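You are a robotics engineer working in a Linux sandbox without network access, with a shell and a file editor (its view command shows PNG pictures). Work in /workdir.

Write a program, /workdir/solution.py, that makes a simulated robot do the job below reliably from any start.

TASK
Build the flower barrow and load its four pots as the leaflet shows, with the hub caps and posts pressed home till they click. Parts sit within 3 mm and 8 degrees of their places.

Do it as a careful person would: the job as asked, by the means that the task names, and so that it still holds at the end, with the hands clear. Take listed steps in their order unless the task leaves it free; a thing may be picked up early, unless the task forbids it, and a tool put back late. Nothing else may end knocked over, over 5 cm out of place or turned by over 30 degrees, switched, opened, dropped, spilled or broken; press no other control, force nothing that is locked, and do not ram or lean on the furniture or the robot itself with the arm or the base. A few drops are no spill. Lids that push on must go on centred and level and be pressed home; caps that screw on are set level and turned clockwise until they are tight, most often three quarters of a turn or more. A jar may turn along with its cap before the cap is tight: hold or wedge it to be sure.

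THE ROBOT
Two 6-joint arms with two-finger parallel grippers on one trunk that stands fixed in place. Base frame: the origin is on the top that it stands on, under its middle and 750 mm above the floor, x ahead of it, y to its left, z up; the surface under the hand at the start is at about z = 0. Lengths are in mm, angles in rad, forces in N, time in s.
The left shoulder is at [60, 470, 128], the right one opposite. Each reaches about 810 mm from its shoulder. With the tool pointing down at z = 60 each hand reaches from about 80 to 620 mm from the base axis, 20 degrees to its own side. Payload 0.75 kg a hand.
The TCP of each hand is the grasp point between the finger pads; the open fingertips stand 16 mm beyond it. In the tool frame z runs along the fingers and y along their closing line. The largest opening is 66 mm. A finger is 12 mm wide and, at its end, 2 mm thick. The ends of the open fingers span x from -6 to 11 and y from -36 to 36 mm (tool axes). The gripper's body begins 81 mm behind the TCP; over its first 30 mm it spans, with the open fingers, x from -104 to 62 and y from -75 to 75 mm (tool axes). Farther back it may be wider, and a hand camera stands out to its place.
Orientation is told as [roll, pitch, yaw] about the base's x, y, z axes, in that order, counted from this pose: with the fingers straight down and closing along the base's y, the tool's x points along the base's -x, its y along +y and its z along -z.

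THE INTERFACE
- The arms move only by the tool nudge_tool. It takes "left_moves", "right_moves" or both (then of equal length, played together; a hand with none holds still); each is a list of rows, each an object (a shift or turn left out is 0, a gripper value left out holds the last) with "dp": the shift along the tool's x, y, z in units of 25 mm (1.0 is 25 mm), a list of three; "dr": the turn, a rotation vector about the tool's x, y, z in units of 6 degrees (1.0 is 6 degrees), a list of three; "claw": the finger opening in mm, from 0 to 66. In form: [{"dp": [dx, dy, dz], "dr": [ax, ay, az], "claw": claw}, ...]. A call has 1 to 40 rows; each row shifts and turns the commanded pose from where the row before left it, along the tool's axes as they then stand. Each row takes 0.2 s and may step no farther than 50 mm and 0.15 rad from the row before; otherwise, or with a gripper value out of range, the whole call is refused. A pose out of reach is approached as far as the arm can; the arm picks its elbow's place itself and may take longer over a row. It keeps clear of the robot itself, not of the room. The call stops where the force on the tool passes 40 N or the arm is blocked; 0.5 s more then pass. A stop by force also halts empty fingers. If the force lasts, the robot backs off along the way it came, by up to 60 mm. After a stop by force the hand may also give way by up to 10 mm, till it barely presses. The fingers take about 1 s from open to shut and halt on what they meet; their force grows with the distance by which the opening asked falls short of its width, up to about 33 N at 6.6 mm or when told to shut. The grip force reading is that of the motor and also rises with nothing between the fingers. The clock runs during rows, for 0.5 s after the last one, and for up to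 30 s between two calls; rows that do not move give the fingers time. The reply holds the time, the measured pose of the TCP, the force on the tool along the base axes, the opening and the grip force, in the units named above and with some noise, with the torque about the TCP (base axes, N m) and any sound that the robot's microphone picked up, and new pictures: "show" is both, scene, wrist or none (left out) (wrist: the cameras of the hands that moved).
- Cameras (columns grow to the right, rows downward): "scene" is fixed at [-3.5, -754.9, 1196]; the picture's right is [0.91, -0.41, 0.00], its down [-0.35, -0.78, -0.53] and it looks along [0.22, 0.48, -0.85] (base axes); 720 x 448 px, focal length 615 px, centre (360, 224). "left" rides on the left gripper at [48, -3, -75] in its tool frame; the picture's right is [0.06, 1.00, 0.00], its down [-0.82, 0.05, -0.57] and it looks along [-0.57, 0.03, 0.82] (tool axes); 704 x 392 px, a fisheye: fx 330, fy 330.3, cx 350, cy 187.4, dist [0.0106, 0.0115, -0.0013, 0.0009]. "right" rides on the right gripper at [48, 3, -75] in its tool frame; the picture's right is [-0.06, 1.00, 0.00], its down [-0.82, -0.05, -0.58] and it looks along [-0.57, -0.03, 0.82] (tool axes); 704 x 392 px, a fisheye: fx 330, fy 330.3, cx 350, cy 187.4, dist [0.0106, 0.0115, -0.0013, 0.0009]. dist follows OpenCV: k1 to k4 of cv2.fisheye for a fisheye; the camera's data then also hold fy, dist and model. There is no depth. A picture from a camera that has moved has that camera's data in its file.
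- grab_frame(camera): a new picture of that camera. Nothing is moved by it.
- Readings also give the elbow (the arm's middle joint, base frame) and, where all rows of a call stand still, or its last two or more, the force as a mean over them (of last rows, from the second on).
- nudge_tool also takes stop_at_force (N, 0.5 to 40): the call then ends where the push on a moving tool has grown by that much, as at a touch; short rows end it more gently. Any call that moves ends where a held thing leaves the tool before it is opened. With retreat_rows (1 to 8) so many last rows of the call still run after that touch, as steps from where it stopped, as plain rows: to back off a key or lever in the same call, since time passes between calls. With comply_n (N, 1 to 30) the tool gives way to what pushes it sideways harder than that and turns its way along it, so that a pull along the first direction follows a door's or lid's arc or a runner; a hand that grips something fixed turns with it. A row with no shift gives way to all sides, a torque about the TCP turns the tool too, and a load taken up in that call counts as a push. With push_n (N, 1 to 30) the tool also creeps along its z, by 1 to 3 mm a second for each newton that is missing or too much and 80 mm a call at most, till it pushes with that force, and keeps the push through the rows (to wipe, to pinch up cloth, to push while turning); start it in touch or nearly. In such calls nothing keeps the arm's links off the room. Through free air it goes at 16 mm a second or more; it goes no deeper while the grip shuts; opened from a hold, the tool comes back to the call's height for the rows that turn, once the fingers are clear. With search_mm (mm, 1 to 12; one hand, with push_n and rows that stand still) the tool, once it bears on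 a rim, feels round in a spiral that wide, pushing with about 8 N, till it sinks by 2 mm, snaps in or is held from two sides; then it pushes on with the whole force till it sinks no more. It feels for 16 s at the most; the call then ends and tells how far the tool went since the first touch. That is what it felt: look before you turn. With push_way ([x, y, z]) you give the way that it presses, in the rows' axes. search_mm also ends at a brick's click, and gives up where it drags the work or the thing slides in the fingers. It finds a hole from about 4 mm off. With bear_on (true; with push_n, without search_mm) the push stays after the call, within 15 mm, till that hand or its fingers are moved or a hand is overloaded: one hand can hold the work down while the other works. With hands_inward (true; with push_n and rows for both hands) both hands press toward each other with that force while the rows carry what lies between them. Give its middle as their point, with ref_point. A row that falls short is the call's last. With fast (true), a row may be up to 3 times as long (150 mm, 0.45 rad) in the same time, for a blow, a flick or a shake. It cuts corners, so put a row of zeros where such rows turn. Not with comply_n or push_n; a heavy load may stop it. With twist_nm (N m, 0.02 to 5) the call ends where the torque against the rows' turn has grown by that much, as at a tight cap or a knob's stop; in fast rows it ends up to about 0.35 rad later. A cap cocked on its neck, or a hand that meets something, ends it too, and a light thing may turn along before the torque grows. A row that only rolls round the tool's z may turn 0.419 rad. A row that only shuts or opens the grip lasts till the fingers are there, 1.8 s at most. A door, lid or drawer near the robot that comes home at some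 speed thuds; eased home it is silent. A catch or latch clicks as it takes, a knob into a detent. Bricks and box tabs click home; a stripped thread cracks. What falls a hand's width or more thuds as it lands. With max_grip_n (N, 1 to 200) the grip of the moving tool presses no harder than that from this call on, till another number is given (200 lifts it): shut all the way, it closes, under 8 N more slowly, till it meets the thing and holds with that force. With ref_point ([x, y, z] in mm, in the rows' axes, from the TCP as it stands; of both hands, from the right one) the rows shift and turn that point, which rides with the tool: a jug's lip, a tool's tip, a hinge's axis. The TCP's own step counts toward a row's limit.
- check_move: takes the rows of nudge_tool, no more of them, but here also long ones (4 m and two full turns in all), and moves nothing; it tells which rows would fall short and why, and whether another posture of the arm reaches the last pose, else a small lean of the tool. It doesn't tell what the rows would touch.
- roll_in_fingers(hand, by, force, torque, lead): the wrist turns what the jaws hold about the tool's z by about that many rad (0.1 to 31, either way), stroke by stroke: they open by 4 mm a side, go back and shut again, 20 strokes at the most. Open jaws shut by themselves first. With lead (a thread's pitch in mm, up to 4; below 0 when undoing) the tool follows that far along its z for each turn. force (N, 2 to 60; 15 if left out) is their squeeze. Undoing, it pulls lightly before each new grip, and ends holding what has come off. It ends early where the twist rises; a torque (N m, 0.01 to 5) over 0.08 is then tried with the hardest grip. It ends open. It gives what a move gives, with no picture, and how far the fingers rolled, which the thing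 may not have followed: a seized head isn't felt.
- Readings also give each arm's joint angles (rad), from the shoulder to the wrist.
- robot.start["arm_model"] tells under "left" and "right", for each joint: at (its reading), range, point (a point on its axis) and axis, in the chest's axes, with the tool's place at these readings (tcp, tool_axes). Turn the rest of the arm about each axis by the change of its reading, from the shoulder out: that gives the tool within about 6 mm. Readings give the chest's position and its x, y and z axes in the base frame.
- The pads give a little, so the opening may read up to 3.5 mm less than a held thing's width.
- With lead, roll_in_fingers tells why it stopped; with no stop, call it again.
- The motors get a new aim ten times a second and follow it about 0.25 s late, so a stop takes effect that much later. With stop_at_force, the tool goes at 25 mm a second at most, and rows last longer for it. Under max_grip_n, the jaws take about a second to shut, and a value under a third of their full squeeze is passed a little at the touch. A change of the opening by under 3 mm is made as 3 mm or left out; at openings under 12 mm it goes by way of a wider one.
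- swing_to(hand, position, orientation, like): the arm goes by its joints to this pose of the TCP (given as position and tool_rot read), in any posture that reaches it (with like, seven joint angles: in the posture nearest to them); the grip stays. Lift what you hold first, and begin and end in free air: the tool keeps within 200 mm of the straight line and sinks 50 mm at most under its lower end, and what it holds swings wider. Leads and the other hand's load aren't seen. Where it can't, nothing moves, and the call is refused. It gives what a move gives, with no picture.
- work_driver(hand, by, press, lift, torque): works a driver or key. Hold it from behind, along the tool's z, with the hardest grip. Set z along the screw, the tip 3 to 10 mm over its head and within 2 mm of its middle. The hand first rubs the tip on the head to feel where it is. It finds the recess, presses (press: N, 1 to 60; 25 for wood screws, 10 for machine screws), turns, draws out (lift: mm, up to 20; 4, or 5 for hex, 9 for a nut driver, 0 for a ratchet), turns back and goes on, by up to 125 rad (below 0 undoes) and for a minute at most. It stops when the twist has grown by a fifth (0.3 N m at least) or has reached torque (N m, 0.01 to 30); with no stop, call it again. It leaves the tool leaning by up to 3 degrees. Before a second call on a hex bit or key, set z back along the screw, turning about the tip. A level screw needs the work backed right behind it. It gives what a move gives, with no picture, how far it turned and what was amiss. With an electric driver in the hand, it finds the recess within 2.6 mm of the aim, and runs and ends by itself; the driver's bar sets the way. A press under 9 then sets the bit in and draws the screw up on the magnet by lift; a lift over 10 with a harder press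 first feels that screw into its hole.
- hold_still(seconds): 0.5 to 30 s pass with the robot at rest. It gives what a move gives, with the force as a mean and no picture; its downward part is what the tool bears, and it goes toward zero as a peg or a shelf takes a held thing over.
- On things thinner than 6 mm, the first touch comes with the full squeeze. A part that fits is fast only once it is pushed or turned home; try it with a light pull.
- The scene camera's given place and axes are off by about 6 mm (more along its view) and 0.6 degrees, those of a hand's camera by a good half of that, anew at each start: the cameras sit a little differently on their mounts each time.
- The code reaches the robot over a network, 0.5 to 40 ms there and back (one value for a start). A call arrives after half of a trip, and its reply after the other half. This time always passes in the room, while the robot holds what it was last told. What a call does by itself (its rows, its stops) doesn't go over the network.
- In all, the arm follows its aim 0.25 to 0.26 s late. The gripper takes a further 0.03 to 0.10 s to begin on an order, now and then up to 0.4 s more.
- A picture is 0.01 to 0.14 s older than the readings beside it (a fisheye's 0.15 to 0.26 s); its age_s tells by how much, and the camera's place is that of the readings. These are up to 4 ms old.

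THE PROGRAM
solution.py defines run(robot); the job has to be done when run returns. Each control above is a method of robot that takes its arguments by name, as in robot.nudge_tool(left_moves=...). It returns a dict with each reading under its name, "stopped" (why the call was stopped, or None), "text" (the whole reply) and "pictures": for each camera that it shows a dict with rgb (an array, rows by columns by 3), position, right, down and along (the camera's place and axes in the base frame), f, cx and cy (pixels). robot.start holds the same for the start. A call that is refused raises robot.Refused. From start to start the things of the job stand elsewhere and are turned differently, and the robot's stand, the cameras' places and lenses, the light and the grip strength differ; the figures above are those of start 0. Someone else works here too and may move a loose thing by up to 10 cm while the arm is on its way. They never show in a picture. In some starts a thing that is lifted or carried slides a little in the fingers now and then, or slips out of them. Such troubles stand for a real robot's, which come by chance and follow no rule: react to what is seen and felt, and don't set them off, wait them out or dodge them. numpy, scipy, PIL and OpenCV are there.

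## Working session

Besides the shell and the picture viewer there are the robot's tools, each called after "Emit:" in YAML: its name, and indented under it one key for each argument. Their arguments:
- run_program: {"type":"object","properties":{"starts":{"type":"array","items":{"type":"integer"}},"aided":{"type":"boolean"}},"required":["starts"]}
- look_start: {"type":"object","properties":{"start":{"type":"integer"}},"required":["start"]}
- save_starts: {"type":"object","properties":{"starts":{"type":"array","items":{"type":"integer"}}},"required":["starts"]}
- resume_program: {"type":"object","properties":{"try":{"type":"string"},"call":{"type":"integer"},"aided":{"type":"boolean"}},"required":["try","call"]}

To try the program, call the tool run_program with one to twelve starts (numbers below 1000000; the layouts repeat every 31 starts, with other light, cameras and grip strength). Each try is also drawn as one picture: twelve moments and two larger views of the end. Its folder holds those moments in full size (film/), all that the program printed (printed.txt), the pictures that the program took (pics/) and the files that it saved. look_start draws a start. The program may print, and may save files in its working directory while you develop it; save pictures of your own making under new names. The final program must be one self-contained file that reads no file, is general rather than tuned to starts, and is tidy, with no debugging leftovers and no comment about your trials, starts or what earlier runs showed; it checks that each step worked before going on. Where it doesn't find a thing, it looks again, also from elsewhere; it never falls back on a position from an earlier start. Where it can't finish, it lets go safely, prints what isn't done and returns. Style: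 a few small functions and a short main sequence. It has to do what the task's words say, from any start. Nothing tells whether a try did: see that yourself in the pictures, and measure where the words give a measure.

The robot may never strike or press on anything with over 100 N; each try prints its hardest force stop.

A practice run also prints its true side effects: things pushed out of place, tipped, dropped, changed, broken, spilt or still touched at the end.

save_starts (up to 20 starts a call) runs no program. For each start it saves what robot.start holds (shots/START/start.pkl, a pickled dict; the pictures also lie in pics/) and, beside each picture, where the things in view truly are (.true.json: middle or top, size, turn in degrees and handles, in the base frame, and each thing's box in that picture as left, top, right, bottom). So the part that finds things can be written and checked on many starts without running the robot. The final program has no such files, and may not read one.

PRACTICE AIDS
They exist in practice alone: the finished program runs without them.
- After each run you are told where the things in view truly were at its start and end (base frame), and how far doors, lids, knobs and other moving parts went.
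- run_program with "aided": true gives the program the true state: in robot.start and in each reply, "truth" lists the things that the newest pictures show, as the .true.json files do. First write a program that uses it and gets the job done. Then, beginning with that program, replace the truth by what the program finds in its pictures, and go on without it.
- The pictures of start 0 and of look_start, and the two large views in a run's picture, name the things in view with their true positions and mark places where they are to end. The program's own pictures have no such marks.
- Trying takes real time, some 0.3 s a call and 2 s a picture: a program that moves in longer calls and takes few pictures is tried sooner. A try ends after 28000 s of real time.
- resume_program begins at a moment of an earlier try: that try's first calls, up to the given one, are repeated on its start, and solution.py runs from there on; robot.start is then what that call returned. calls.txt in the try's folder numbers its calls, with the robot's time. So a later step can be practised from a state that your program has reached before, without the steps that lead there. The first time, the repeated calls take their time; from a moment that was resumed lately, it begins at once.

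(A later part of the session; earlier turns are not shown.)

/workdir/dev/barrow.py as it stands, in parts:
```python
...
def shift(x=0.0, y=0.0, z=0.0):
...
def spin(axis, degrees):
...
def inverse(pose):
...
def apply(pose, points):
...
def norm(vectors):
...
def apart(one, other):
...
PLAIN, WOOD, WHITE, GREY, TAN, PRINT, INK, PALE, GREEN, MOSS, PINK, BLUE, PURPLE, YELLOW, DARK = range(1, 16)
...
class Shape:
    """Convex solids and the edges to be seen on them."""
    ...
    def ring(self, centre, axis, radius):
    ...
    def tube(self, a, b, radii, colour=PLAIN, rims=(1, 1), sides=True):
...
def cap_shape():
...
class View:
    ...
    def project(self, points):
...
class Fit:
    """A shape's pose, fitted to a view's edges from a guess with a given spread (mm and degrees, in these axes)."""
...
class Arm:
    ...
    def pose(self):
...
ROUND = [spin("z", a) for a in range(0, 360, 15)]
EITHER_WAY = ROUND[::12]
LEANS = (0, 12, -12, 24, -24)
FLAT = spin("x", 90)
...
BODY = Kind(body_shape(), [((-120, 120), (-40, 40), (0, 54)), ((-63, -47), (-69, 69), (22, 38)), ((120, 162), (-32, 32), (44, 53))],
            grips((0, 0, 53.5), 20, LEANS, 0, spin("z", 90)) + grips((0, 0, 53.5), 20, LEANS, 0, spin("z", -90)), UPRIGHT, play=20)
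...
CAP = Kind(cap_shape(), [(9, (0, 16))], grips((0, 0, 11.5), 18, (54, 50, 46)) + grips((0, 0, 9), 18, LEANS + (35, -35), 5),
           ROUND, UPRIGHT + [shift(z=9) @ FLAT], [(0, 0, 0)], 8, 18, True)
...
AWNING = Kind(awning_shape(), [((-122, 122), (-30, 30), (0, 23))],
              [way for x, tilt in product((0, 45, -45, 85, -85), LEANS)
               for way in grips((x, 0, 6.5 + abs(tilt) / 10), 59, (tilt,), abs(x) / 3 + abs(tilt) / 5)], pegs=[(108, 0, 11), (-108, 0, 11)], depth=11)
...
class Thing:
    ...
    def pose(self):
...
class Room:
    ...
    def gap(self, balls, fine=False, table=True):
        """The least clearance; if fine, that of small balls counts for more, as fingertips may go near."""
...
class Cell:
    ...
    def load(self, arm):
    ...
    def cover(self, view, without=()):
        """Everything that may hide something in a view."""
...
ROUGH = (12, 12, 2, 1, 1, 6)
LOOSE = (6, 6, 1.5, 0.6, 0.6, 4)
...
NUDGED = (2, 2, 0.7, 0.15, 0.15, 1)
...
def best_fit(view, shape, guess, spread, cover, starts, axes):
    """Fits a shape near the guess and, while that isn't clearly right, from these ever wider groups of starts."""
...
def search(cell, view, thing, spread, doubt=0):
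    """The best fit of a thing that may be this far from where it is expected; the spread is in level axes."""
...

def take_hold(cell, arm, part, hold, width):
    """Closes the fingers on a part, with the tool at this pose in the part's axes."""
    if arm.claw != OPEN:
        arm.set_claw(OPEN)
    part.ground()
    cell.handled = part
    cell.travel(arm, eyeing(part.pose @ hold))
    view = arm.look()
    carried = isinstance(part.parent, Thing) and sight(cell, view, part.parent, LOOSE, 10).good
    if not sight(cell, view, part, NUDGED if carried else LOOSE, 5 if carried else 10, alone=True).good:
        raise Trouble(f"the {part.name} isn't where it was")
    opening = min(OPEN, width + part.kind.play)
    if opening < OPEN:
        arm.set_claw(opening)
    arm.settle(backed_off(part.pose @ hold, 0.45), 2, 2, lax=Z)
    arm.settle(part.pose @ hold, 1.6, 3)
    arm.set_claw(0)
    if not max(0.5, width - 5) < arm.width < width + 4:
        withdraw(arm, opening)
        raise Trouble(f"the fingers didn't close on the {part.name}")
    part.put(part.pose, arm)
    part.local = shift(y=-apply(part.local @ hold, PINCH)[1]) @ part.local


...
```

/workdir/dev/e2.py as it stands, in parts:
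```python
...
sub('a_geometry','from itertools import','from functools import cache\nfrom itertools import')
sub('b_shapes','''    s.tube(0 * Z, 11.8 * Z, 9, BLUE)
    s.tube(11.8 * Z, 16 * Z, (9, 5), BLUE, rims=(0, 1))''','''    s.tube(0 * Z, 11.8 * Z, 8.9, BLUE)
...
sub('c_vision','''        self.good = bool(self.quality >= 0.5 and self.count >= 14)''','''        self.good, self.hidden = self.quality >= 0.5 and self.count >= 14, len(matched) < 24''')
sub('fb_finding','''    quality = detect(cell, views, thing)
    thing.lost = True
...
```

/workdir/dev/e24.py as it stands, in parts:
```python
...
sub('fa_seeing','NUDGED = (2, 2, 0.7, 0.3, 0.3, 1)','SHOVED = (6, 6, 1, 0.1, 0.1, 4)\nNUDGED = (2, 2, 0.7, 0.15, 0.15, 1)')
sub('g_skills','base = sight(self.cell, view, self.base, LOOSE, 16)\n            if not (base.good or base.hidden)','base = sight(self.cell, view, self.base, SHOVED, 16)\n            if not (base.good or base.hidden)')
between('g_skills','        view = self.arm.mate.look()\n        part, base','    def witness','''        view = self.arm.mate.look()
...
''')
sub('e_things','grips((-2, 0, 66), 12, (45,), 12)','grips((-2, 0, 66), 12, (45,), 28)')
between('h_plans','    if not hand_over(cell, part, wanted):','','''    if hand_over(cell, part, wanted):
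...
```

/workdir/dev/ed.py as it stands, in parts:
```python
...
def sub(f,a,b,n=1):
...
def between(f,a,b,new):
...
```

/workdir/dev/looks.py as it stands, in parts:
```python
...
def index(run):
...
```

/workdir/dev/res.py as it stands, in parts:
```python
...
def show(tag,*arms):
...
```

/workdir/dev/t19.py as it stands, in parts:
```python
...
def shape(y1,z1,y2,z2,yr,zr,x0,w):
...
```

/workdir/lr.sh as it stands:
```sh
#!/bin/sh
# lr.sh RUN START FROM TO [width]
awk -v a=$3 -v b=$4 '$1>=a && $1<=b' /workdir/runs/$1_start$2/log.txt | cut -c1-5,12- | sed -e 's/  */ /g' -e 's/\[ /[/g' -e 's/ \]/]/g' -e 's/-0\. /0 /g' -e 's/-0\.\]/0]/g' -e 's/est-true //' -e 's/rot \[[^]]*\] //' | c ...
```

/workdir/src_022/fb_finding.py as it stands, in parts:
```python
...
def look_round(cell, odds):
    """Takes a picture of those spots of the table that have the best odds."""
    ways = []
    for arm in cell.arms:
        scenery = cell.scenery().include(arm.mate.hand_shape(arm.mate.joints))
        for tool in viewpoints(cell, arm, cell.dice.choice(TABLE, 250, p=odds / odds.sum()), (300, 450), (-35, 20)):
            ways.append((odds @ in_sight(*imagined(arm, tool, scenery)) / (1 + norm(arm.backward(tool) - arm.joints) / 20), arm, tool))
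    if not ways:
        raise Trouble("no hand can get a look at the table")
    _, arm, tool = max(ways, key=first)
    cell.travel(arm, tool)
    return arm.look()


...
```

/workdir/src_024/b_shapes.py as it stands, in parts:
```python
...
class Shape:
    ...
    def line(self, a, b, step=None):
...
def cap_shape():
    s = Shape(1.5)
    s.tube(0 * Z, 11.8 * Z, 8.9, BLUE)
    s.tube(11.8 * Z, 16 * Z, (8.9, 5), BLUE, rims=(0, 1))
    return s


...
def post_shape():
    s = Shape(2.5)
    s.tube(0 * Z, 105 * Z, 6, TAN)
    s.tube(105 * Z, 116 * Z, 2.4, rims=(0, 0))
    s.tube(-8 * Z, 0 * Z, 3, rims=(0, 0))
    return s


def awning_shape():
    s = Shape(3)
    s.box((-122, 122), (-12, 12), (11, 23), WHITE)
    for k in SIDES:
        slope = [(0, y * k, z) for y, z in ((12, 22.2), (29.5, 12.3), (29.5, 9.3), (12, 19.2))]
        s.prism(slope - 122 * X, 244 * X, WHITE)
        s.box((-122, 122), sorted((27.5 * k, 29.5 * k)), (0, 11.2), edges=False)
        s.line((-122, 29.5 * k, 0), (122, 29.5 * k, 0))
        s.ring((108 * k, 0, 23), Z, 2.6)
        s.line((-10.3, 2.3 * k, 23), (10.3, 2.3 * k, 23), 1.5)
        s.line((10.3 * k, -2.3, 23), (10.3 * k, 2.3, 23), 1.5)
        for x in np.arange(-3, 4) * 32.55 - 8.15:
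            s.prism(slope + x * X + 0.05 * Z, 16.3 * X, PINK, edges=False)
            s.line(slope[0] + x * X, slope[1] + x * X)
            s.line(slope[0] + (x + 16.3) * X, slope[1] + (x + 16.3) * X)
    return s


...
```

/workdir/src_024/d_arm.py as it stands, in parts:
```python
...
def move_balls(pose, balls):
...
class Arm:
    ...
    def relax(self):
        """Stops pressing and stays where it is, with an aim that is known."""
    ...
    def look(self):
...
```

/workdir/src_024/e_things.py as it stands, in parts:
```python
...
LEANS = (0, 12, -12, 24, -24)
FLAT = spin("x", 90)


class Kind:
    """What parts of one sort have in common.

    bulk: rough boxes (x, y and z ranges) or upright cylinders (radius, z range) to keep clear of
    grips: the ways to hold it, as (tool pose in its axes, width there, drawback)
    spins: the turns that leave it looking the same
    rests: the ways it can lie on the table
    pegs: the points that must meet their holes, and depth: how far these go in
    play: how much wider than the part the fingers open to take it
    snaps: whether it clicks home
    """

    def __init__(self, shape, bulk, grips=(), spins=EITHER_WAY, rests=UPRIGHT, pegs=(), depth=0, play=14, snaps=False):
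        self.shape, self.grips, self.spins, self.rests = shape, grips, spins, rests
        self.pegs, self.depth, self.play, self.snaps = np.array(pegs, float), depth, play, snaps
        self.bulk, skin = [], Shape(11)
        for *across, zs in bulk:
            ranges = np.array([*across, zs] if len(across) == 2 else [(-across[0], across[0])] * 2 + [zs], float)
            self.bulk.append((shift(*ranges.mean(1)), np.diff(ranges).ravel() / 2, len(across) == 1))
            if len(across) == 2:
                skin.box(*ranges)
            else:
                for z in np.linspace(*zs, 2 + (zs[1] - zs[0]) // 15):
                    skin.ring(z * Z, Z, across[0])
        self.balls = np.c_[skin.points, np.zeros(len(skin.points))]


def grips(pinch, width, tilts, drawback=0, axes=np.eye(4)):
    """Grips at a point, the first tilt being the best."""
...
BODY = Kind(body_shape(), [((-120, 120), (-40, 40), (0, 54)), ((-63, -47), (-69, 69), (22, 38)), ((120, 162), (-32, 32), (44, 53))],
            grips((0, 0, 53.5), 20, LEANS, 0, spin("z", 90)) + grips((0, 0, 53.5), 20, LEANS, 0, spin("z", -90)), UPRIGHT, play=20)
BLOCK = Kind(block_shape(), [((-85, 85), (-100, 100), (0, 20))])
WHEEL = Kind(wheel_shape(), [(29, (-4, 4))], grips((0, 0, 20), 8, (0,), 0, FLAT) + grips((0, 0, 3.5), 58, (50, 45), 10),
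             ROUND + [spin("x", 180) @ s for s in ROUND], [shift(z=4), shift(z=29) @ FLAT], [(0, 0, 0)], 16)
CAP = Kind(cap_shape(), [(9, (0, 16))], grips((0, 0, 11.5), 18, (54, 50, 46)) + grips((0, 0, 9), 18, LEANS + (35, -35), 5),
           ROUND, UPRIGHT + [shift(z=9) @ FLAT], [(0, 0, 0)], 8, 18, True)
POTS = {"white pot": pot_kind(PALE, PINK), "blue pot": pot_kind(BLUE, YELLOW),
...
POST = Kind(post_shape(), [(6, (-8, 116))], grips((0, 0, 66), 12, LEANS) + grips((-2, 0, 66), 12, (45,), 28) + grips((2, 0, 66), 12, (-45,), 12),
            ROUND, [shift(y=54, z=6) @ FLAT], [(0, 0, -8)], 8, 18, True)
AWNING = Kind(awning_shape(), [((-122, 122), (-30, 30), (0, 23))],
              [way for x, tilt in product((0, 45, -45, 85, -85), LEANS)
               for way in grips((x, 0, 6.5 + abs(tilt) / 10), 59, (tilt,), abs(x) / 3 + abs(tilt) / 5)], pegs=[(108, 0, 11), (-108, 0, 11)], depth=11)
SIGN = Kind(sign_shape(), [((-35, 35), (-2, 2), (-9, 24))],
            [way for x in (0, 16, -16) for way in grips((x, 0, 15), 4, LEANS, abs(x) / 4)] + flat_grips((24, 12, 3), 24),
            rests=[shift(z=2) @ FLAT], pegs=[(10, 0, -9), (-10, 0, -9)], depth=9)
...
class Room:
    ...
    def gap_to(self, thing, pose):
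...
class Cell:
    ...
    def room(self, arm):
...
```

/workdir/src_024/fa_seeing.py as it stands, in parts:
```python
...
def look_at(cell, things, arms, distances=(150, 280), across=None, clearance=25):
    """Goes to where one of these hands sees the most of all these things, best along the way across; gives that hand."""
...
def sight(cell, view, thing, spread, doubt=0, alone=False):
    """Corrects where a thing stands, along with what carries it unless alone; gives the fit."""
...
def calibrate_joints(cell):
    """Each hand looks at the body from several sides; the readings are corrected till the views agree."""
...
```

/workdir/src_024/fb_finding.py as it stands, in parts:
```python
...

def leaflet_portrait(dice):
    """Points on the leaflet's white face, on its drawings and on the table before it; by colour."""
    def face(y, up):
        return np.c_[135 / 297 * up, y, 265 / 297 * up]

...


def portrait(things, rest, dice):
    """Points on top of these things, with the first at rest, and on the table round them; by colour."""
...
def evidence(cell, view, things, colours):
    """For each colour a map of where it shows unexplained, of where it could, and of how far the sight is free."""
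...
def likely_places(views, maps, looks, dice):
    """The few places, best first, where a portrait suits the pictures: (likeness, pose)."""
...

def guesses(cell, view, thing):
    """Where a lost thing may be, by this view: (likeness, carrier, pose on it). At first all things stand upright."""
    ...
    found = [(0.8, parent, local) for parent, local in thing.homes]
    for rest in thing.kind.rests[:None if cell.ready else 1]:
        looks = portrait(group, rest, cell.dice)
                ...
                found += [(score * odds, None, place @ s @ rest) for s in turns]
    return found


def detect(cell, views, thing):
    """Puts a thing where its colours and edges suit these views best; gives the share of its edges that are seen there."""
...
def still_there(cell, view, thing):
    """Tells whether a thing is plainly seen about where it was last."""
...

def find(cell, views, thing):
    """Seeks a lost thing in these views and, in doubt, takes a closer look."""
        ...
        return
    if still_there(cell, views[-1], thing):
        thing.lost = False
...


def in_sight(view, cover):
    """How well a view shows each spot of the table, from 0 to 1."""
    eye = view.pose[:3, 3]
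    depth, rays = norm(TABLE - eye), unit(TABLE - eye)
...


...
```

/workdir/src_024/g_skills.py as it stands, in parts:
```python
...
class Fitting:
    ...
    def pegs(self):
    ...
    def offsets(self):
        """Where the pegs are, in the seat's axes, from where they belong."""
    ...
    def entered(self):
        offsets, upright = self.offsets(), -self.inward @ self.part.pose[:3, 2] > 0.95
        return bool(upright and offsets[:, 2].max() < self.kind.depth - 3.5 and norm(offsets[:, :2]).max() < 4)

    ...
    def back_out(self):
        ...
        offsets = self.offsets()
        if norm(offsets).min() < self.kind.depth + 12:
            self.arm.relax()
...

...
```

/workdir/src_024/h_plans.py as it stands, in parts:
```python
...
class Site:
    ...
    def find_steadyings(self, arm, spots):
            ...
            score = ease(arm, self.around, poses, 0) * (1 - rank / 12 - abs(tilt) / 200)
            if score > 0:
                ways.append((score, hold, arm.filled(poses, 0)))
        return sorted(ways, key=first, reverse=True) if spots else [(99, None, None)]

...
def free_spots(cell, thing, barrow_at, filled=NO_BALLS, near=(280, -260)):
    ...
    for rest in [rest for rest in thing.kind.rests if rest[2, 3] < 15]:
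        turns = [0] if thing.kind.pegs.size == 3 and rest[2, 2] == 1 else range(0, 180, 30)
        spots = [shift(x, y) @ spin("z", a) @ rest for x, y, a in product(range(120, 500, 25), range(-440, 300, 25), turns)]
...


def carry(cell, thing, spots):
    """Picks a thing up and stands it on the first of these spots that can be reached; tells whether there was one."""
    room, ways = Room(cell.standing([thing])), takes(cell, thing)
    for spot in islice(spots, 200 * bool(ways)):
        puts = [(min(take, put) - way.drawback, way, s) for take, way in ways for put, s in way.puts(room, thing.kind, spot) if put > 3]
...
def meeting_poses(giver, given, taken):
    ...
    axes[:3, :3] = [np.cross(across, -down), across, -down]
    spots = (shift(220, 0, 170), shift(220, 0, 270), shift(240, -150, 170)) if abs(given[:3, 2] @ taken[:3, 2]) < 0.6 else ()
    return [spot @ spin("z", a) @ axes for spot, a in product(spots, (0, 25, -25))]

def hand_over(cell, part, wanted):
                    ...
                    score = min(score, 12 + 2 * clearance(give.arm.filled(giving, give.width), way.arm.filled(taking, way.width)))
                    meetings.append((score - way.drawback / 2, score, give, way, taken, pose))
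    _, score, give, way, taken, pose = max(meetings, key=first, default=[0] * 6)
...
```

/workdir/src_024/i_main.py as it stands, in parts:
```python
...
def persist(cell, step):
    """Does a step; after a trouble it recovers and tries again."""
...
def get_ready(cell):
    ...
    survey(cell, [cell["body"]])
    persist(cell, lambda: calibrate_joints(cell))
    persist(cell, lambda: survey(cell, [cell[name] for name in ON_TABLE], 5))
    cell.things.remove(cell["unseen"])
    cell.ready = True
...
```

```bash
cd /workdir/dev; cat > t31.py <<'E'
import looks,barrow as B,numpy as np,sys,collections,pk,cv2
from barrow import *
def post(rims):
    s = Shape(2.5); s.tube(0 * Z, 105 * Z, 6, TAN); s.tube(105 * Z, 116 * Z, 2.4, rims=(0, rims)); s.tube(-8 * Z, 0 * Z, 3, rims=(rims, 0)); return s
def sc(f): return f.count*(1-0.5/max(f.quality,.01))
tw=shift(z=105)@spin('x',180); tiles=[]
for n in (102,106,107,108,109,110,111,114):
    cell,arm,view,d=looks.load('024','15',n,'post 1'); p=cell['post 1']; p.lost=False
    if p.parent is None:
        t=[x for x in d['truth'] if 'post' in x['name'] and x['centre'][2]<20]
        if not t: continue
        p.local=shift(*(np.array(t[0]['centre'])-apply(p.pose,(0,0,54))))@p.pose
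    f=search(cell,view,p,ROUGH,10); cov=cell.cover(view,[p]); r=[]
    for rims in (0,1):
        a,b=[Fit(view,post(rims),f.pose@t,NUDGED,cov,(3,2)) for t in (np.eye(4),tw)]
        r.append('%.2f/%d %.2f/%d lead %.1f'%(a.quality,a.count,b.quality,b.count,sc(a)-sc(b)))
    print(n,'dist %.0f'%apart(view.pose,p.pose@shift(z=54)),r)
    if n in (102,107,110):
      for P in (a.pose,b.pose):
        img=pk.show(view,[(post(1),P,cov,(0,0,255))],scale=5)
        for z in (-2,108):
            c=(view.project(apply(a.pose,(0,0,z)))*5).astype(int); tiles.append(cv2.copyMakeBorder(img,120,120,120,120,0)[c[1]:c[1]+240,c[0]:c[0]+240])
cv2.imwrite('../v/a.png',np.vstack([np.hstack(tiles[i:i+4]) for i in range(0,len(tiles),4)]))
E
python t31.py 2>&1 | tail -12 | cut -c1-200
```

```text
102 dist 172 ['0.61/75 0.58/71 lead 4.0', '0.61/80 0.56/73 lead 6.5']
106 dist 485 ['0.84/67 0.92/71 lead -5.5', '0.79/69 0.90/77 lead -8.5']
107 dist 241 ['0.85/98 0.90/102 lead -5.0', '0.80/101 0.86/108 lead -8.0']
108 dist 899 ['0.62/16 0.67/18 lead -1.5', '0.62/18 0.62/18 lead 0.0']
109 dist 209 ['0.59/70 0.67/76 lead -8.5', '0.54/67 0.69/83 lead -18.5']
110 dist 167 ['0.83/83 0.87/83 lead -2.5', '0.79/85 0.81/88 lead -2.5']
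111 dist 105 ['0.77/53 0.83/57 lead -4.0', '0.67/54 0.74/61 lead -6.5']
114 dist 105 ['0.75/51 0.80/53 lead -3.0', '0.65/52 0.76/61 lead -9.0']
```

View /workdir/v/a.png

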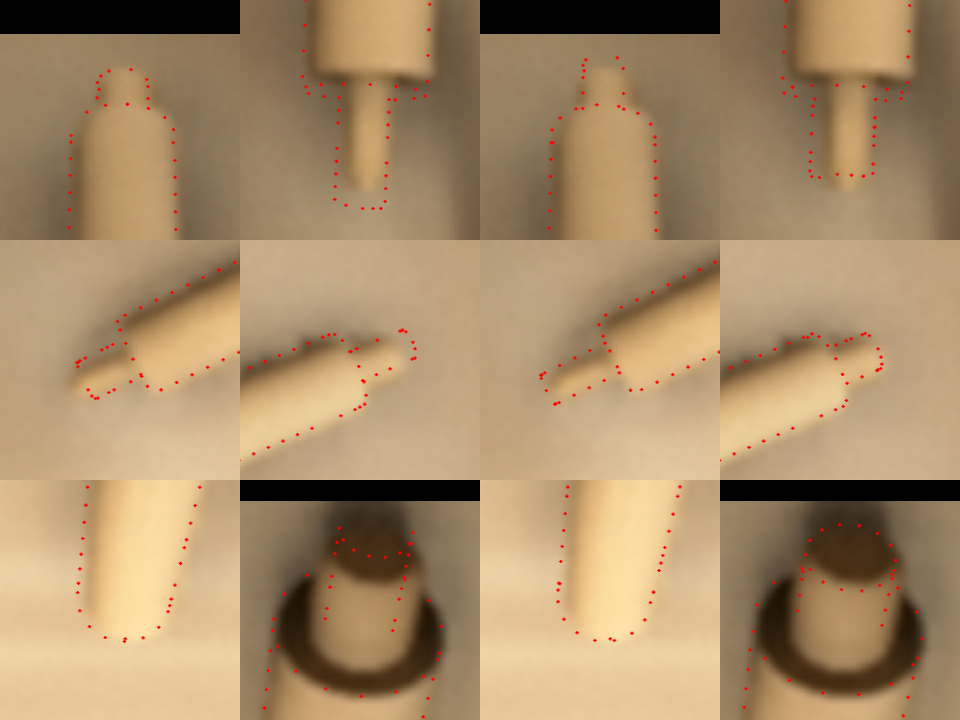

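```bash
cd /workdir/dev; cat > t32.py <<'E'
import looks,barrow as B,numpy as np,sys,collections,pk,cv2
from barrow import *
def sc(f): return f.count*(1-0.5/max(f.quality,.01))
sh=cap_shape(); sh.ring(0*Z,Z,3)
tw=shift(z=16)@spin('x',180); out=[]
for s,n,job,st in looks.index('024'):
    if job and 'cap' in job and st[-1:]==['take_hold'] or (s,n)==('6',45):
        cell,arm,view,d=looks.load('024',s,n,job); p=cell[job]; p.lost=False
        if n==45: p.local=shift(245.8,183.6,0)
        if p.parent is not None: continue
        f=search(cell,view,p,LOOSE,10); cov=cell.cover(view,[p])
        a,b=[best_fit(view,sh,f.pose@t,LOOSE,cov,[],inverse(f.pose@t)@shift(*f.pose[:3,3])) for t in (np.eye(4),tw)]
        t=[x for x in d['truth'] if 'cap' in x['name']]; t=min(t,key=lambda x:norm(x['centre']-p.pose[:3,3]))
        print(s,n,'dist %.0f'%apart(view.pose,p.pose),'tilt',t.get('tilt'),'%.2f/%d %.2f/%d lead %.1f'%(a.quality,a.count,b.quality,b.count,sc(a)-sc(b)))
E
python t32.py 2>&1 | tail -32 | cut -c1-200
```

```text
12 106 dist 160 tilt 0 0.91/74 0.37/32 lead 45.0
12 113 dist 156 tilt 0 0.96/73 0.65/56 lead 22.0
12 115 dist 169 tilt 0 0.93/67 0.74/48 lead 15.5
14 45 dist 280 tilt 0 0.00/0 0.00/0 lead 0.0
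14 52 dist 151 tilt 0 0.95/78 0.71/65 lead 18.0
15 42 dist 153 tilt 0 0.95/76 0.40/38 lead 46.0
15 49 dist 173 tilt 0 0.87/55 0.75/40 lead 10.0
18 44 dist 154 tilt 0 0.95/76 0.38/35 lead 47.0
18 51 dist 156 tilt 0 0.93/70 0.63/54 lead 21.5
24 43 dist 172 tilt 0 0.91/64 0.68/43 lead 17.5
24 54 dist 158 tilt 0 0.92/67 0.38/35 lead 42.0
24 56 dist 157 tilt 0 0.96/74 0.41/38 lead 44.0
24 63 dist 151 tilt 0 0.93/74 0.39/34 lead 44.0
3 60 dist 163 tilt 0 0.88/69 0.81/59 lead 7.5
3 62 dist 151 tilt 0 0.93/70 0.43/40 lead 39.5
3 69 dist 155 tilt 0 0.95/75 0.68/60 lead 19.5
3 80 dist 153 tilt 91 0.23/19 0.10/9 lead 13.5
4 47 dist 158 tilt 0 0.92/72 0.40/36 lead 42.0
4 54 dist 159 tilt 0 0.96/74 0.39/35 lead 45.5
4 56 dist 160 tilt 0 0.00/0 0.00/0 lead 0.0
4 58 dist 156 tilt 0 0.94/73 0.40/37 lead 43.0
6 43 dist 179 tilt 0 0.90/64 0.70/44 lead 16.0
6 45 dist 556 tilt 180 0.86/32 0.77/30 lead 3.0
6 46 dist 158 tilt 180 0.61/45 0.64/57 lead -4.5
6 73 dist 159 tilt 180 0.64/48 0.38/35 lead 22.0
6 132 dist 158 tilt 0 0.91/70 0.40/35 lead 40.5
8 41 dist 152 tilt 0 0.93/27 0.86/43 lead -5.5
8 48 dist 158 tilt 90 0.00/0 0.00/0 lead 0.0
8 50 dist 162 tilt 0 0.92/69 0.48/42 lead 33.5
9 45 dist 723 tilt 0 0.00/0 0.00/0 lead 0.0
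9 47 dist 156 tilt 0 0.95/78 0.39/34 lead 46.5
9 54 dist 158 tilt 0 0.92/69 0.41/37 lead 39.5
```

```bash
cd /workdir/dev; cat > t33.py <<'E'
import looks,barrow as B,numpy as np,sys,collections,pk,cv2
from barrow import *
def sc(f): return f.count*(1-0.5/max(f.quality,.01))
CAP.shape.ring(0*Z,Z,3)
tw=shift(z=16)@spin('x',180); tiles=[]
for s,n in (('6',46),('6',73),('8',41),('3',60)):
        job='cap 1'
        cell,arm,view,d=looks.load('024',s,n,job); p=min((cell['cap 1'],cell['cap 2']),key=lambda t:apart(t.pose,view.pose)); p.lost=False
        fs=[]
        for k in range(2):
            fs.append(search(cell,view,p,LOOSE,10)); p.local=p.local@tw
        a,b=fs; cov=cell.cover(view,[p])
        print(s,n,'%.2f/%d %.2f/%d lead %.1f'%(a.quality,a.count,b.quality,b.count,sc(a)-sc(b)),a.pose[:3,3],b.pose[:3,3])
        for P in (a.pose,b.pose):
            img=pk.show(view,[(CAP.shape,P,cov,(0,0,255))],scale=4)
            c=(view.project(apply(P,(0,0,8)))*4).astype(int); tiles.append(cv2.copyMakeBorder(img,120,120,120,120,0)[c[1]:c[1]+240,c[0]:c[0]+240])
cv2.imwrite('../v/a.png',np.vstack([np.hstack(tiles[i:i+4]) for i in range(0,len(tiles),4)]))
E
python t33.py 2>&1 | tail -32 | cut -c1-200
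```

```text
6 46 0.62/48 0.81/77 lead -20.0 [245.4 181.8   3.8] [246.5 181.6  15.8]
6 73 0.65/50 0.85/77 lead -20.0 [197.1 210.3   2.9] [196.5 210.3  15.4]
8 41 1.00/14 0.79/41 lead -8.0 [315.1 -74.7   0.4] [314.3 -74.9  12.9]
3 60 0.88/67 0.81/59 lead 6.5 [ 266.2 -265.9    0. ] [ 265.8 -265.5   12.2]
```

View /workdir/v/a.png

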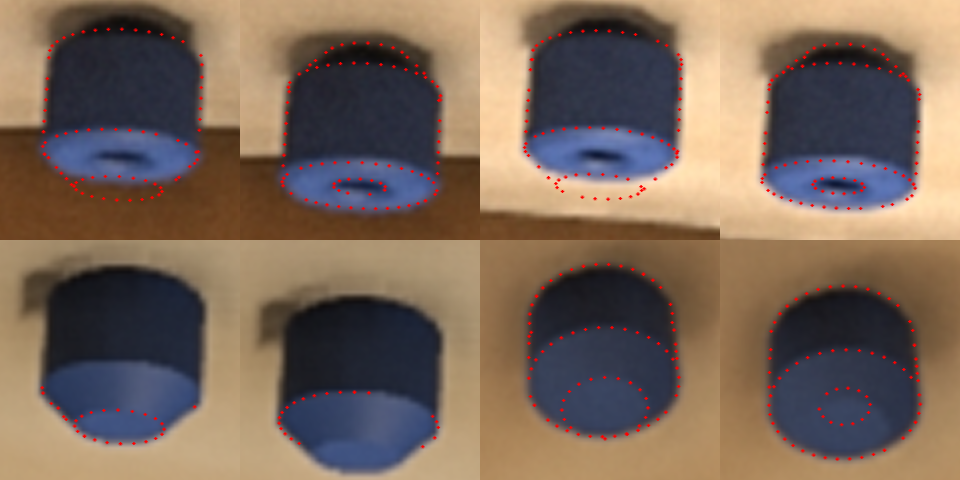

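```bash
cd /workdir; ./lr.sh 022 23 646 700 170 | grep -E "LOOK|awning" | head -14
```

```text
 653 survey body,awning
 655 LOOK #138 right
 657 LOOK #139 right
 657 find awning
 657 search awning q 0.20 n 106 moved [-1. 1.6 0.3 0.5 0 -0.8] [[36.8 50.1 -0.2] yaw 12.7 tilt 0.5/180]
 657 detect awning q 0.00 [181. -82.7 0.] on [[37. 48.3 -0.5] yaw 13.6 tilt 0.0/180]
 659 LOOK #140 right
 661 LOOK #141 right
 661 find awning
 661 search awning q 0.21 n 110 moved [-3.1 0.4 0.3 0.5 -0.1 -0.4] [[34.3 49.9 -0.2] yaw 13.2 tilt 0.5/180]
 661 detect awning q 0.00 [181. -82.7 0.] on [[37. 48.3 -0.5] yaw 13.6 tilt 0.0/180]
 663 LOOK #142 right
 663 find awning
 663 search awning q 0.21 n 33 moved [-1.5 10. -0.1 -0.2 0.3 -8.4] [[40.3 57.9 -0.6] yaw 5.2 tilt 0.4/180]
```

```bash
cd /workdir; python - <<'E'
import pickle,cv2,numpy as np
ims=[]
for n in (138,139,140,141):
    d=pickle.load(open('runs/022_start23/o/%03d.pkl'%n,'rb')); ims.append(cv2.imdecode(d['pic']['rgb'],1)[...,::-1])
cv2.imwrite('v/a.png',np.vstack([np.hstack(ims[:2]),np.hstack(ims[2:])]))
print([x for x in d['truth'] if 'awning'==x['name'][-6:]])
E
```

```text
[{'name': 'striped awning', 'centre': [144.0, -131.0, 12.0], 'size': [244.0, 59.0, 23.0], 'yaw': -41.0, 'tilt': 180, 'foot_top_z': [0.0, 23.0]}]
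```

View /workdir/v/a.png

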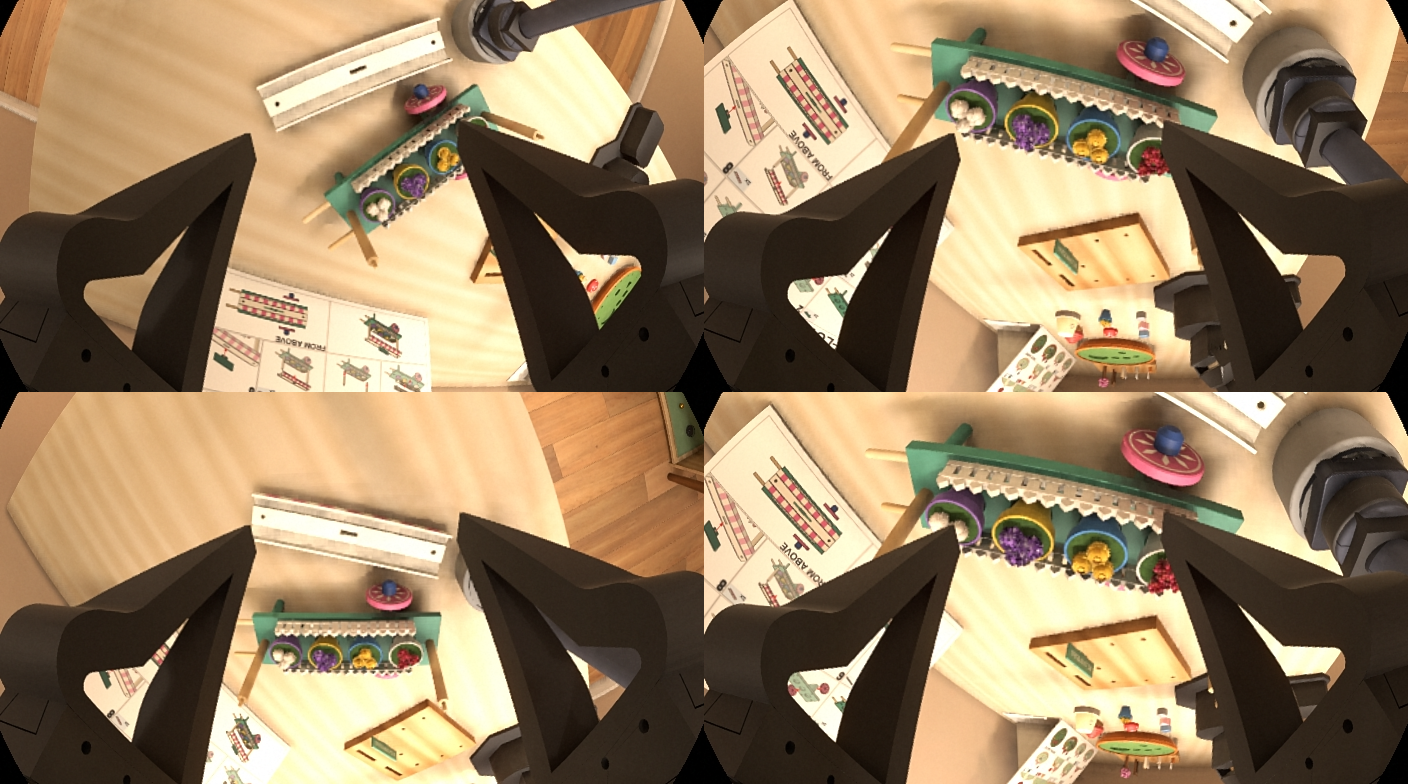

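```bash
cd /workdir/dev; cat ed.py | head -20; cat > e40.py <<'E'
from ed import *
# shapes
sub('b_shapes','''    s.tube(11.8 * Z, 16 * Z, (8.9, 5), BLUE, rims=(0, 1))
''','''    s.tube(11.8 * Z, 16 * Z, (8.9, 5), BLUE, rims=(0, 1))
    s.ring(0 * Z, Z, 3)
''')
sub('b_shapes','''    s.tube(105 * Z, 116 * Z, 2.4, rims=(0, 0))
    s.tube(-8 * Z, 0 * Z, 3, rims=(0, 0))''','''    s.tube(105 * Z, 116 * Z, 2.4, rims=(0, 1))
    s.tube(-8 * Z, 0 * Z, 3, rims=(1, 0))''')
sub('b_shapes','''        s.ring((108 * k, 0, 23), Z, 2.6)
        s.line((-10.3, 2.3 * k, 23), (10.3, 2.3 * k, 23), 1.5)
        s.line((10.3 * k, -2.3, 23), (10.3 * k, 2.3, 23), 1.5)
''','''        for z in (11, 23):
            s.ring((108 * k, 0, z), Z, 2.6)
            s.line((-10.3, 2.3 * k, z), (10.3, 2.3 * k, z), 1.5)
            s.line((10.3 * k, -2.3, z), (10.3 * k, 2.3, z), 1.5)
''')
# kinds
sub('e_things','''FLAT = spin("x", 90)
''','''FLAT, OVER = spin("x", 90), spin("x", 180)
''')
sub('e_things','''    snaps: whether it clicks home
''','''    snaps: whether it clicks home
    twin: the half turn, if any, after which it looks much the same but isn't
''')
sub('e_things','''depth=0, play=14, snaps=False):
        self.shape, self.grips, self.spins, self.rests = shape, grips, spins, rests
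''','''depth=0, play=14, snaps=False, twin=None):
        self.shape, self.grips, self.spins, self.rests, self.twin = shape, grips, spins, rests, twin
''')
sub('e_things','''spin("z", -90)), UPRIGHT, play=20)''','''spin("z", -90)),
            UPRIGHT, play=20, twin=spin("z", 180))''')
sub('e_things','''ROUND + [spin("x", 180) @ s for s in ROUND]''','''ROUND + [OVER @ s for s in ROUND]''')
sub('e_things','''grips((0, 0, 11.5), 18, (54, 50, 46)) + grips((0, 0, 9), 18, LEANS + (35, -35), 5),
           ROUND, UPRIGHT + [shift(z=9) @ FLAT], [(0, 0, 0)], 8, 18, True)''','''
           grips((0, 0, 11.5), 18, (54, 50, 46)) + grips((0, 0, 9), 18, LEANS + (35, -35), 5) + grips((0, 0, -6), 18, (45, -45), 30, OVER),
           ROUND, UPRIGHT + [shift(z=9) @ FLAT], [(0, 0, 0)], 8, 18, True, shift(z=16) @ OVER)''')
sub('e_things','''[(9, (0, 16))], \n''','''[(9, (0, 16))],\n''')
sub('e_things','''[(0, 0, -8)], 8, 18, True)''','''[(0, 0, -8)], 8, 18, True, shift(z=105) @ OVER)''')
sub('e_things','''abs(x) / 3 + abs(tilt) / 5)], pegs=[(108, 0, 11), (-108, 0, 11)], depth=11)''','''abs(x) / 3 + abs(tilt) / 5)]
              + grips((0, 0, 9), 59, (45, -45), 35) + grips((-45, 0, -6), 59, (45, -45), 35, OVER) + grips((45, 0, -6), 59, (45, -45), 35, OVER),
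              rests=UPRIGHT + [shift(z=23) @ OVER], pegs=[(108, 0, 11), (-108, 0, 11)], depth=11)''')
# finding
sub('fb_finding','''def guesses(cell, view, thing):''','''def floor_under(cell, place):
    """The height of what a small thing would lie on here."""
    tops = [top for name, (*half, top) in FLOORS.items() if (abs(apply(inverse(cell[name].pose), place[:3, 3])[:2]) < half).all()]
    return max(tops, default=0)


def guesses(cell, view, thing):''')
between('fb_finding','''    for rest in thing.kind.rests[:None if cell.ready else 1]:''','''    return found
''','''    fallen = cell.ready and thing.name not in FLOORS
    floors = [0] + [top for *_, top in FLOORS.values()] * (fallen and thing.kind is not AWNING)
    for rest, floor in product(thing.kind.rests[:None if fallen else 1], floors):
        odds, rest = (1 if rest is thing.kind.rests[0] else 0.8) * (0.8 if floor else 1), shift(z=floor) @ rest
        looks = portrait(group, rest, cell.dice)
        for score, place in likely_places([view], [evidence(cell, view, group, looks)], looks, cell.dice)[:3]:
            at_home = any(apart(place @ rest, parent.pose @ local) < 15 for parent, local in thing.homes)
            if score > 0.25 and not at_home and (not floor or floor_under(cell, place) == floor):
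                found += [(score * odds, None, place @ s @ rest) for s in (EITHER_WAY if thing.kind is BODY else UPRIGHT)]
''')
sub('fb_finding','''

def leaflet_portrait''','''
FLOORS = {"block": (85, 100, 20), "body": (120, 40, 54)}


def leaflet_portrait''')
sub('fb_finding','''def find(cell, views, thing):''','''def tell_ends(cell, thing):
    """Takes close looks till it is plain whether a thing lies as thought or in its twin pose."""
    lead, near = 0, (230, 320) if thing.kind is BODY else (135, 190)
    for _ in range(6):
        view = look_at(cell, [thing], cell.free_arms, near).look()
        seen = sight(cell, view, thing, ROUGH, 10).good
        for sign in (1, -1) * int(seen):
            fit = search(cell, view, thing, LOOSE, 10)
            lead += sign * fit.count * (1 - 0.5 / max(fit.quality, 0.01))
            thing.local = thing.local @ thing.kind.twin
        if abs(lead) > 14:
            break
    if lead < 0:
        thing.local = thing.local @ thing.kind.twin


def find(cell, views, thing):''')
between('fb_finding','''    if still_there(cell, views[-1], thing):''','''

def in_sight''','''    unmoved = still_there(cell, views[-1], thing)
    quality = 1 if unmoved else detect(cell, views, thing)
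    thing.lost = True
    if quality and not unmoved and (quality < 0.72 or thing.parent is None and not on_its_feet(thing)):
        quality = detect(cell, [look_at(cell, [thing], cell.free_arms, (190, 330)).look()], thing)
    thing.lost = quality < 0.5
    if cell.ready and not thing.lost and thing.parent is None and thing.kind.twin is not None and not (unmoved and thing.kind is BODY):
        tell_ends(cell, thing)
''')
sub('fb_finding','not on_its_feet(thing)','(thing.pose[2, 2] < 0.9 or thing.pose[2, 3] > 10)')
sub('i_main','''    persist(cell, lambda: calibrate_joints(cell))
''','''    persist(cell, lambda: calibrate_joints(cell))
    persist(cell, lambda: tell_ends(cell, cell["body"]))
''')
# fitting
sub('g_skills','''        return bool(upright and offsets[:, 2].max() < self.kind.depth - 3.5 and norm(offsets[:, :2]).max() < 4)''',
'''        return bool(upright and -5 < offsets[:, 2].max() < self.kind.depth - 3.5 and norm(offsets[:, :2]).max() < 4)''')
sub('g_skills','''        if norm(offsets).min() < self.kind.depth + 12:''','''        if max(norm(offsets[:, :2]).min(), offsets[:, 2].min()) < self.kind.depth + 12:''')
sub('i_main','''    for arm in cell.arms:
        load = cell.load(arm)
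        arm.relax()
        if load:''','''    for arm in cell.arms:
        arm.relax()
    for arm in sorted(cell.arms, key=lambda arm: not cell.load(arm)):
        load = cell.load(arm)
        if load:''')
# planning
between('h_plans','''        turns = [0] if thing.kind.pegs.size == 3''','''

def carry''','''        turns = range(0, 180, 30) if thing.kind.pegs.size != 3 else [0] if rest[2, 2] == 1 else range(0, 360, 45)
        spots = [shift(x, y) @ spin("z", a) @ rest for x, y, a in product(range(120, 500, 25), range(-440, 300, 25), turns)]
        spots = sorted(((room.gap_to(thing, spot), spot) for spot in spots), key=lambda way: apart(way[1], shift(*near)) / 12 - min(60, way[0]))
        yield from [spot for gap, spot in spots if gap > 25][:300]
''')
sub('h_plans','''    for spot in islice(spots, 200 * bool(ways)):''','''    for spot in spots if ways else ():''')
sub('h_plans','''    spots = (shift(220, 0, 170), shift(220, 0, 270), shift(240, -150, 170)) if abs(given[:3, 2] @ taken[:3, 2]) < 0.6 else ()
    return [spot @ spin("z", a) @ axes for spot, a in product(spots, (0, 25, -25))]''','''    spots = product(((220, 0), (240, -150)), (170, 270, 335), (0, 25, -25)) if abs(given[:3, 2] @ taken[:3, 2]) < 0.6 else ()
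    return [shift(*spot, z) @ spin("z", a) @ axes for spot, z, a in spots]''')
sub('h_plans','''                if score > 0:
                    score = min(score, 12''','''                if score > 0 and room.gap(move_balls(pose, kind.balls)) > 25:
                    score = min(score, 12''')
sub('h_plans','''meetings.append((score - way.drawback / 2, score''','''meetings.append((score - way.drawback / 2 - pose[2, 3] / 100, score''')
E
python e40.py; cd ..; sh build.sh; sed -n '/^def guesses/,/^def detect/p' src/fb_finding.py | head -24; cat dev/dry.py | cut -c1-200 | head -60
```

```text
def P(f): return f if f.startswith('/') else '/workdir/'+f if '.' in f else '/workdir/src/'+f+'.py'
def sub(f,a,b,n=1):
    f=P(f); s=open(f).read(); assert a in s,(f,a); open(f,'w').write(s.replace(a,b,n))
def between(f,a,b,new):
    f=P(f); s=open(f).read(); i=s.index(a); j=s.index(b,i+1) if b else len(s); open(f,'w').write(s[:i]+new+s[j:])
def guesses(cell, view, thing):
    """Where a lost thing may be, by this view: (likeness, carrier, pose on it). At first all things stand upright."""
    group = [thing] + [t for t in cell.riders(thing) if t is not thing and not t.lost]
    found = [(0.8, parent, local) for parent, local in thing.homes]
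    fallen = cell.ready and thing.name not in FLOORS
    floors = [0] + [top for *_, top in FLOORS.values()] * (fallen and thing.kind is not AWNING)
    for rest, floor in product(thing.kind.rests[:None if fallen else 1], floors):
        odds, rest = (1 if rest is thing.kind.rests[0] else 0.8) * (0.8 if floor else 1), shift(z=floor) @ rest
        looks = portrait(group, rest, cell.dice)
        for score, place in likely_places([view], [evidence(cell, view, group, looks)], looks, cell.dice)[:3]:
            at_home = any(apart(place @ rest, parent.pose @ local) < 15 for parent, local in thing.homes)
            if score > 0.25 and not at_home and (not floor or floor_under(cell, place) == floor):
                found += [(score * odds, None, place @ s @ rest) for s in (EITHER_WAY if thing.kind is BODY else UPRIGHT)]
    return found


def detect(cell, views, thing):
import os; os.environ['OMP_NUM_THREADS']='1'; os.environ['OPENBLAS_NUM_THREADS']='1'
import sys,time,pickle,numpy as np,traceback
import barrow as B, world, pk
class R: pass
def follow(s,path,**k):
    s.raw=path[-1].copy(); s.calls+=1; s.rows+=len(path)
def set_claw(s,w,**k): s.claw=w; s.width=w or s.expect
B.Arm.follow=follow; B.Arm.set_claw=set_claw; B.Arm.look=lambda s:s.view; B.Arm.calls=0; B.Arm.rows=0; B.Arm.expect=0; B.Arm.relax=lambda s:None
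B.Arm.push=lambda *a,**k:None
class F: good=True; quality=1; hidden=False
for n in ('sight','sight_load'): setattr(B,n,lambda *a,**k:F)
class G:
    good=True
    def __init__(s,cell,view,t,*a): s.pose=t.pose
B.search=G; B.sight_rail=lambda *a:True
B.Fitting.clicked=True
def peck(s):
    for out in (11,7.5,4.5,-s.kind.depth): s.arm.slide(s.tool(s.kind.depth+out))
    return True
B.Fitting.peck=peck
_p=B.take_hold
def pick(cell,arm,part,hold,width):
    arm.expect=width; out.append(arm.name[0].upper()+':'+part.name.replace(' ','')); _p(cell,arm,part,hold,width); arm.expect=0
B.take_hold=pick
_s=B.set_down
def sd(cell,arm,t,spot): out.append('->(%d,%d,%d)'%(*spot[:2,3],np.degrees(B.heading(spot)))); _s(cell,arm,t,spot)
B.set_down=sd
_st=B.touch
def st(cell,arm,hold): p=B.apply(hold,B.PINCH); out.append('[%d,%d/%d]'%(round(p[0]),round(p[1]),round(np.degrees(np.arccos(-hold[2,2]))))); _st(cell,arm,hold)
_fit=B.Fitting.let_go
def lg(s):
    if s.job.steady_at:
        w=lambda a:B.apply(a.pose,(0,0,-200))[1]; out.append('[dy %d]'%(w(s.cell.left)-w(s.cell.right)))
    _fit(s)
B.Fitting.let_go=lg
B.touch=st; B.Arm.press=lambda *a:None
def setup(s):
    r=R(); r.start=pickle.load(open(f'/workdir/shots/{s}/start.pkl','rb')); cell=B.Cell(r); world.populate(cell,s)
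    for a in cell.arms: a.view=B.View(r.start['pictures'][a.name],np.eye(4),B.Shape()); cell.park(a)
    return cell
out=[]
def short(out): return ' '.join(o for i,o in enumerate(out) if o[0]=='-' or o[0]=='[' and o[1:3]!='10' or (i+1<len(out) and out[i+1][0]=='-') or o[0]=='L' and o[2:5] not in('whe','rai','pos','sig') or
if __name__=='__main__':
  for s in ([int(a) for a in sys.argv[1:]] or range(31)):
    out=[]; t=time.time(); t1=0
    try:
        cell=setup(s); B.make_room(cell,B.JOBS); B.match_caps(cell); t1=time.time()-t
        for j in B.JOBS: B.do_job(cell,j)
        B.press_posts(cell)
        res='OK'
    except B.Trouble as e: res='FAIL '+str(e)+' @'+'>'.join(f.name for f in traceback.extract_tb(e.__traceback__)[1:])
    print(s,'%.0f/%.0fs'%(t1,time.time()-t),res,short(out),flush=True)
```

```bash
cd /workdir/dev; ls *.py | tr '\n' ' '; echo; grep -l "rests" *.py | grep -v -E "^(barrow|e[0-9]+)" | head; cat > t34.py <<'E'
import looks,barrow as B,numpy as np,sys,collections,pk,cv2,wrap,time
from barrow import *
tiles=[]
for n in (138,139,140,141,142):
    cell,arm,view,d=looks.load('022','23',n,'awning'); p=cell['awning']; cell.ready=True; p.lost=True; t=time.time()
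    for g in guesses(cell,view,p): print('   ',round(g[0],2),g[2][:3,3],round(g[2][2,2]))
    q=detect(cell,[view],p); print(n,'q %.2f'%q,p.pose[:3,3],round(p.pose[2,2]),wrap.cmp(p),'%.1fs'%(time.time()-t))
E
python t34.py 2>&1 | tail -32 | cut -c1-200
```

```text
barrow.py barrow_v1.py base.py col.py d1.py d2.py d3.py det.py det2.py dry.py e1.py e2.py e24.py e3.py e4.py e40.py e5.py e6.py e7.py ed.py k.py leaf.py leaf2.py leaf3.py looks.py moves.py one.py pecks.py pk.py plot.py prof.py qs.py refit.py res.py shapes.py sol_dev.py st.py t1.py t10.py t11.py t12.py t13.py t14.py t15.py t16.py t17.py t18.py t19.py t2.py t20.py t21.py t22.py t23.py t3.py t30.py t31.py t32.py t33.py t4.py t5.py t6.py t7.py t8.py t9.py tint.py tr.py vis.py world.py wrap.py 
    0.62 [ 150.3 -129.9   23. ] -1
    0.61 [ 145.4 -127.3   23. ] -1
    0.6 [ 154.3 -134.3   23. ] -1
138 q 1.00 [ 150.6 -129.8   23.4] -1  [est-true [ 6.6  1.2 -0.1] yaw -0.0 tilt 179.6/180] 0.4s
    0.41 [  53.5 -122.8   23. ] -1
    0.41 [  61.9 -129.7   23. ] -1
    0.4 [  43.6 -116.6   23. ] -1
139 q 0.41 [191.9 366.9  23.1] -1  [est-true [ 47.9 497.9  -0.4] yaw 20.3 tilt 179.8/180] 0.4s
    0.56 [ 145.2 -125.1   23. ] -1
    0.54 [ 147.9 -129.2   23. ] -1
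    0.54 [ 150.8 -127.8   23. ] -1
140 q 0.79 [ 149.7 -129.6   24.3] -1  [est-true [5.8 1.5 0.8] yaw -0.1 tilt 179.3/180] 0.4s
    0.39 [  24.3 -133.5   23. ] -1
    0.39 [  17.3 -132.7   23. ] -1
    0.38 [  14.8 -131.1   23. ] -1
141 q 0.35 [ 137.7 -118.4   23.1] -1  [est-true [-6.3 12.6 -0.4] yaw -6.6 tilt 179.9/180] 0.4s
    0.47 [ 204.7 -110.1   23. ] -1
    0.46 [ 175.9 -112.6   23. ] -1
    0.45 [ 180.2 -110.6   23. ] -1
142 q 0.76 [ 165.6 -142.9   23.2] -1  [est-true [ 21.7 -11.7  -0.3] yaw -0.2 tilt 179.2/180] 0.4s
```

```bash
cd /workdir/dev; cat d3.py | cut -c1-220 | head -40
```

```text
import os; os.environ['OMP_NUM_THREADS']='1'
import sys,pickle,numpy as np,barrow as B,world,time
class R: pass
r=R(); r.start=pickle.load(open(f'/workdir/shots/0/start.pkl','rb')); cell=B.Cell(r)
def follow(s,path,**k): s.raw=path[-1].copy(); print('  rows',len(path))
B.Arm.follow=follow
def look(s): s.view=B.View(r.start['pictures'][s.name],s.pose@s.mount); return s.view
B.Arm.look=look
cell.things+=[B.Thing('unknown',B.UNKNOWN,np.eye(4))]
for a in cell.arms: cell.park(a); a.look()
o=np.ones(len(B.TABLE)); t=time.time()
for arm,v in B.scan(cell,o,8):
    o=o*(1-B.in_sight(v,cell.cover(None,arm),B.TABLE)); print(arm.name,v.pose[:3,3].round(),o.mean().round(2),round(time.time()-t,1))
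```

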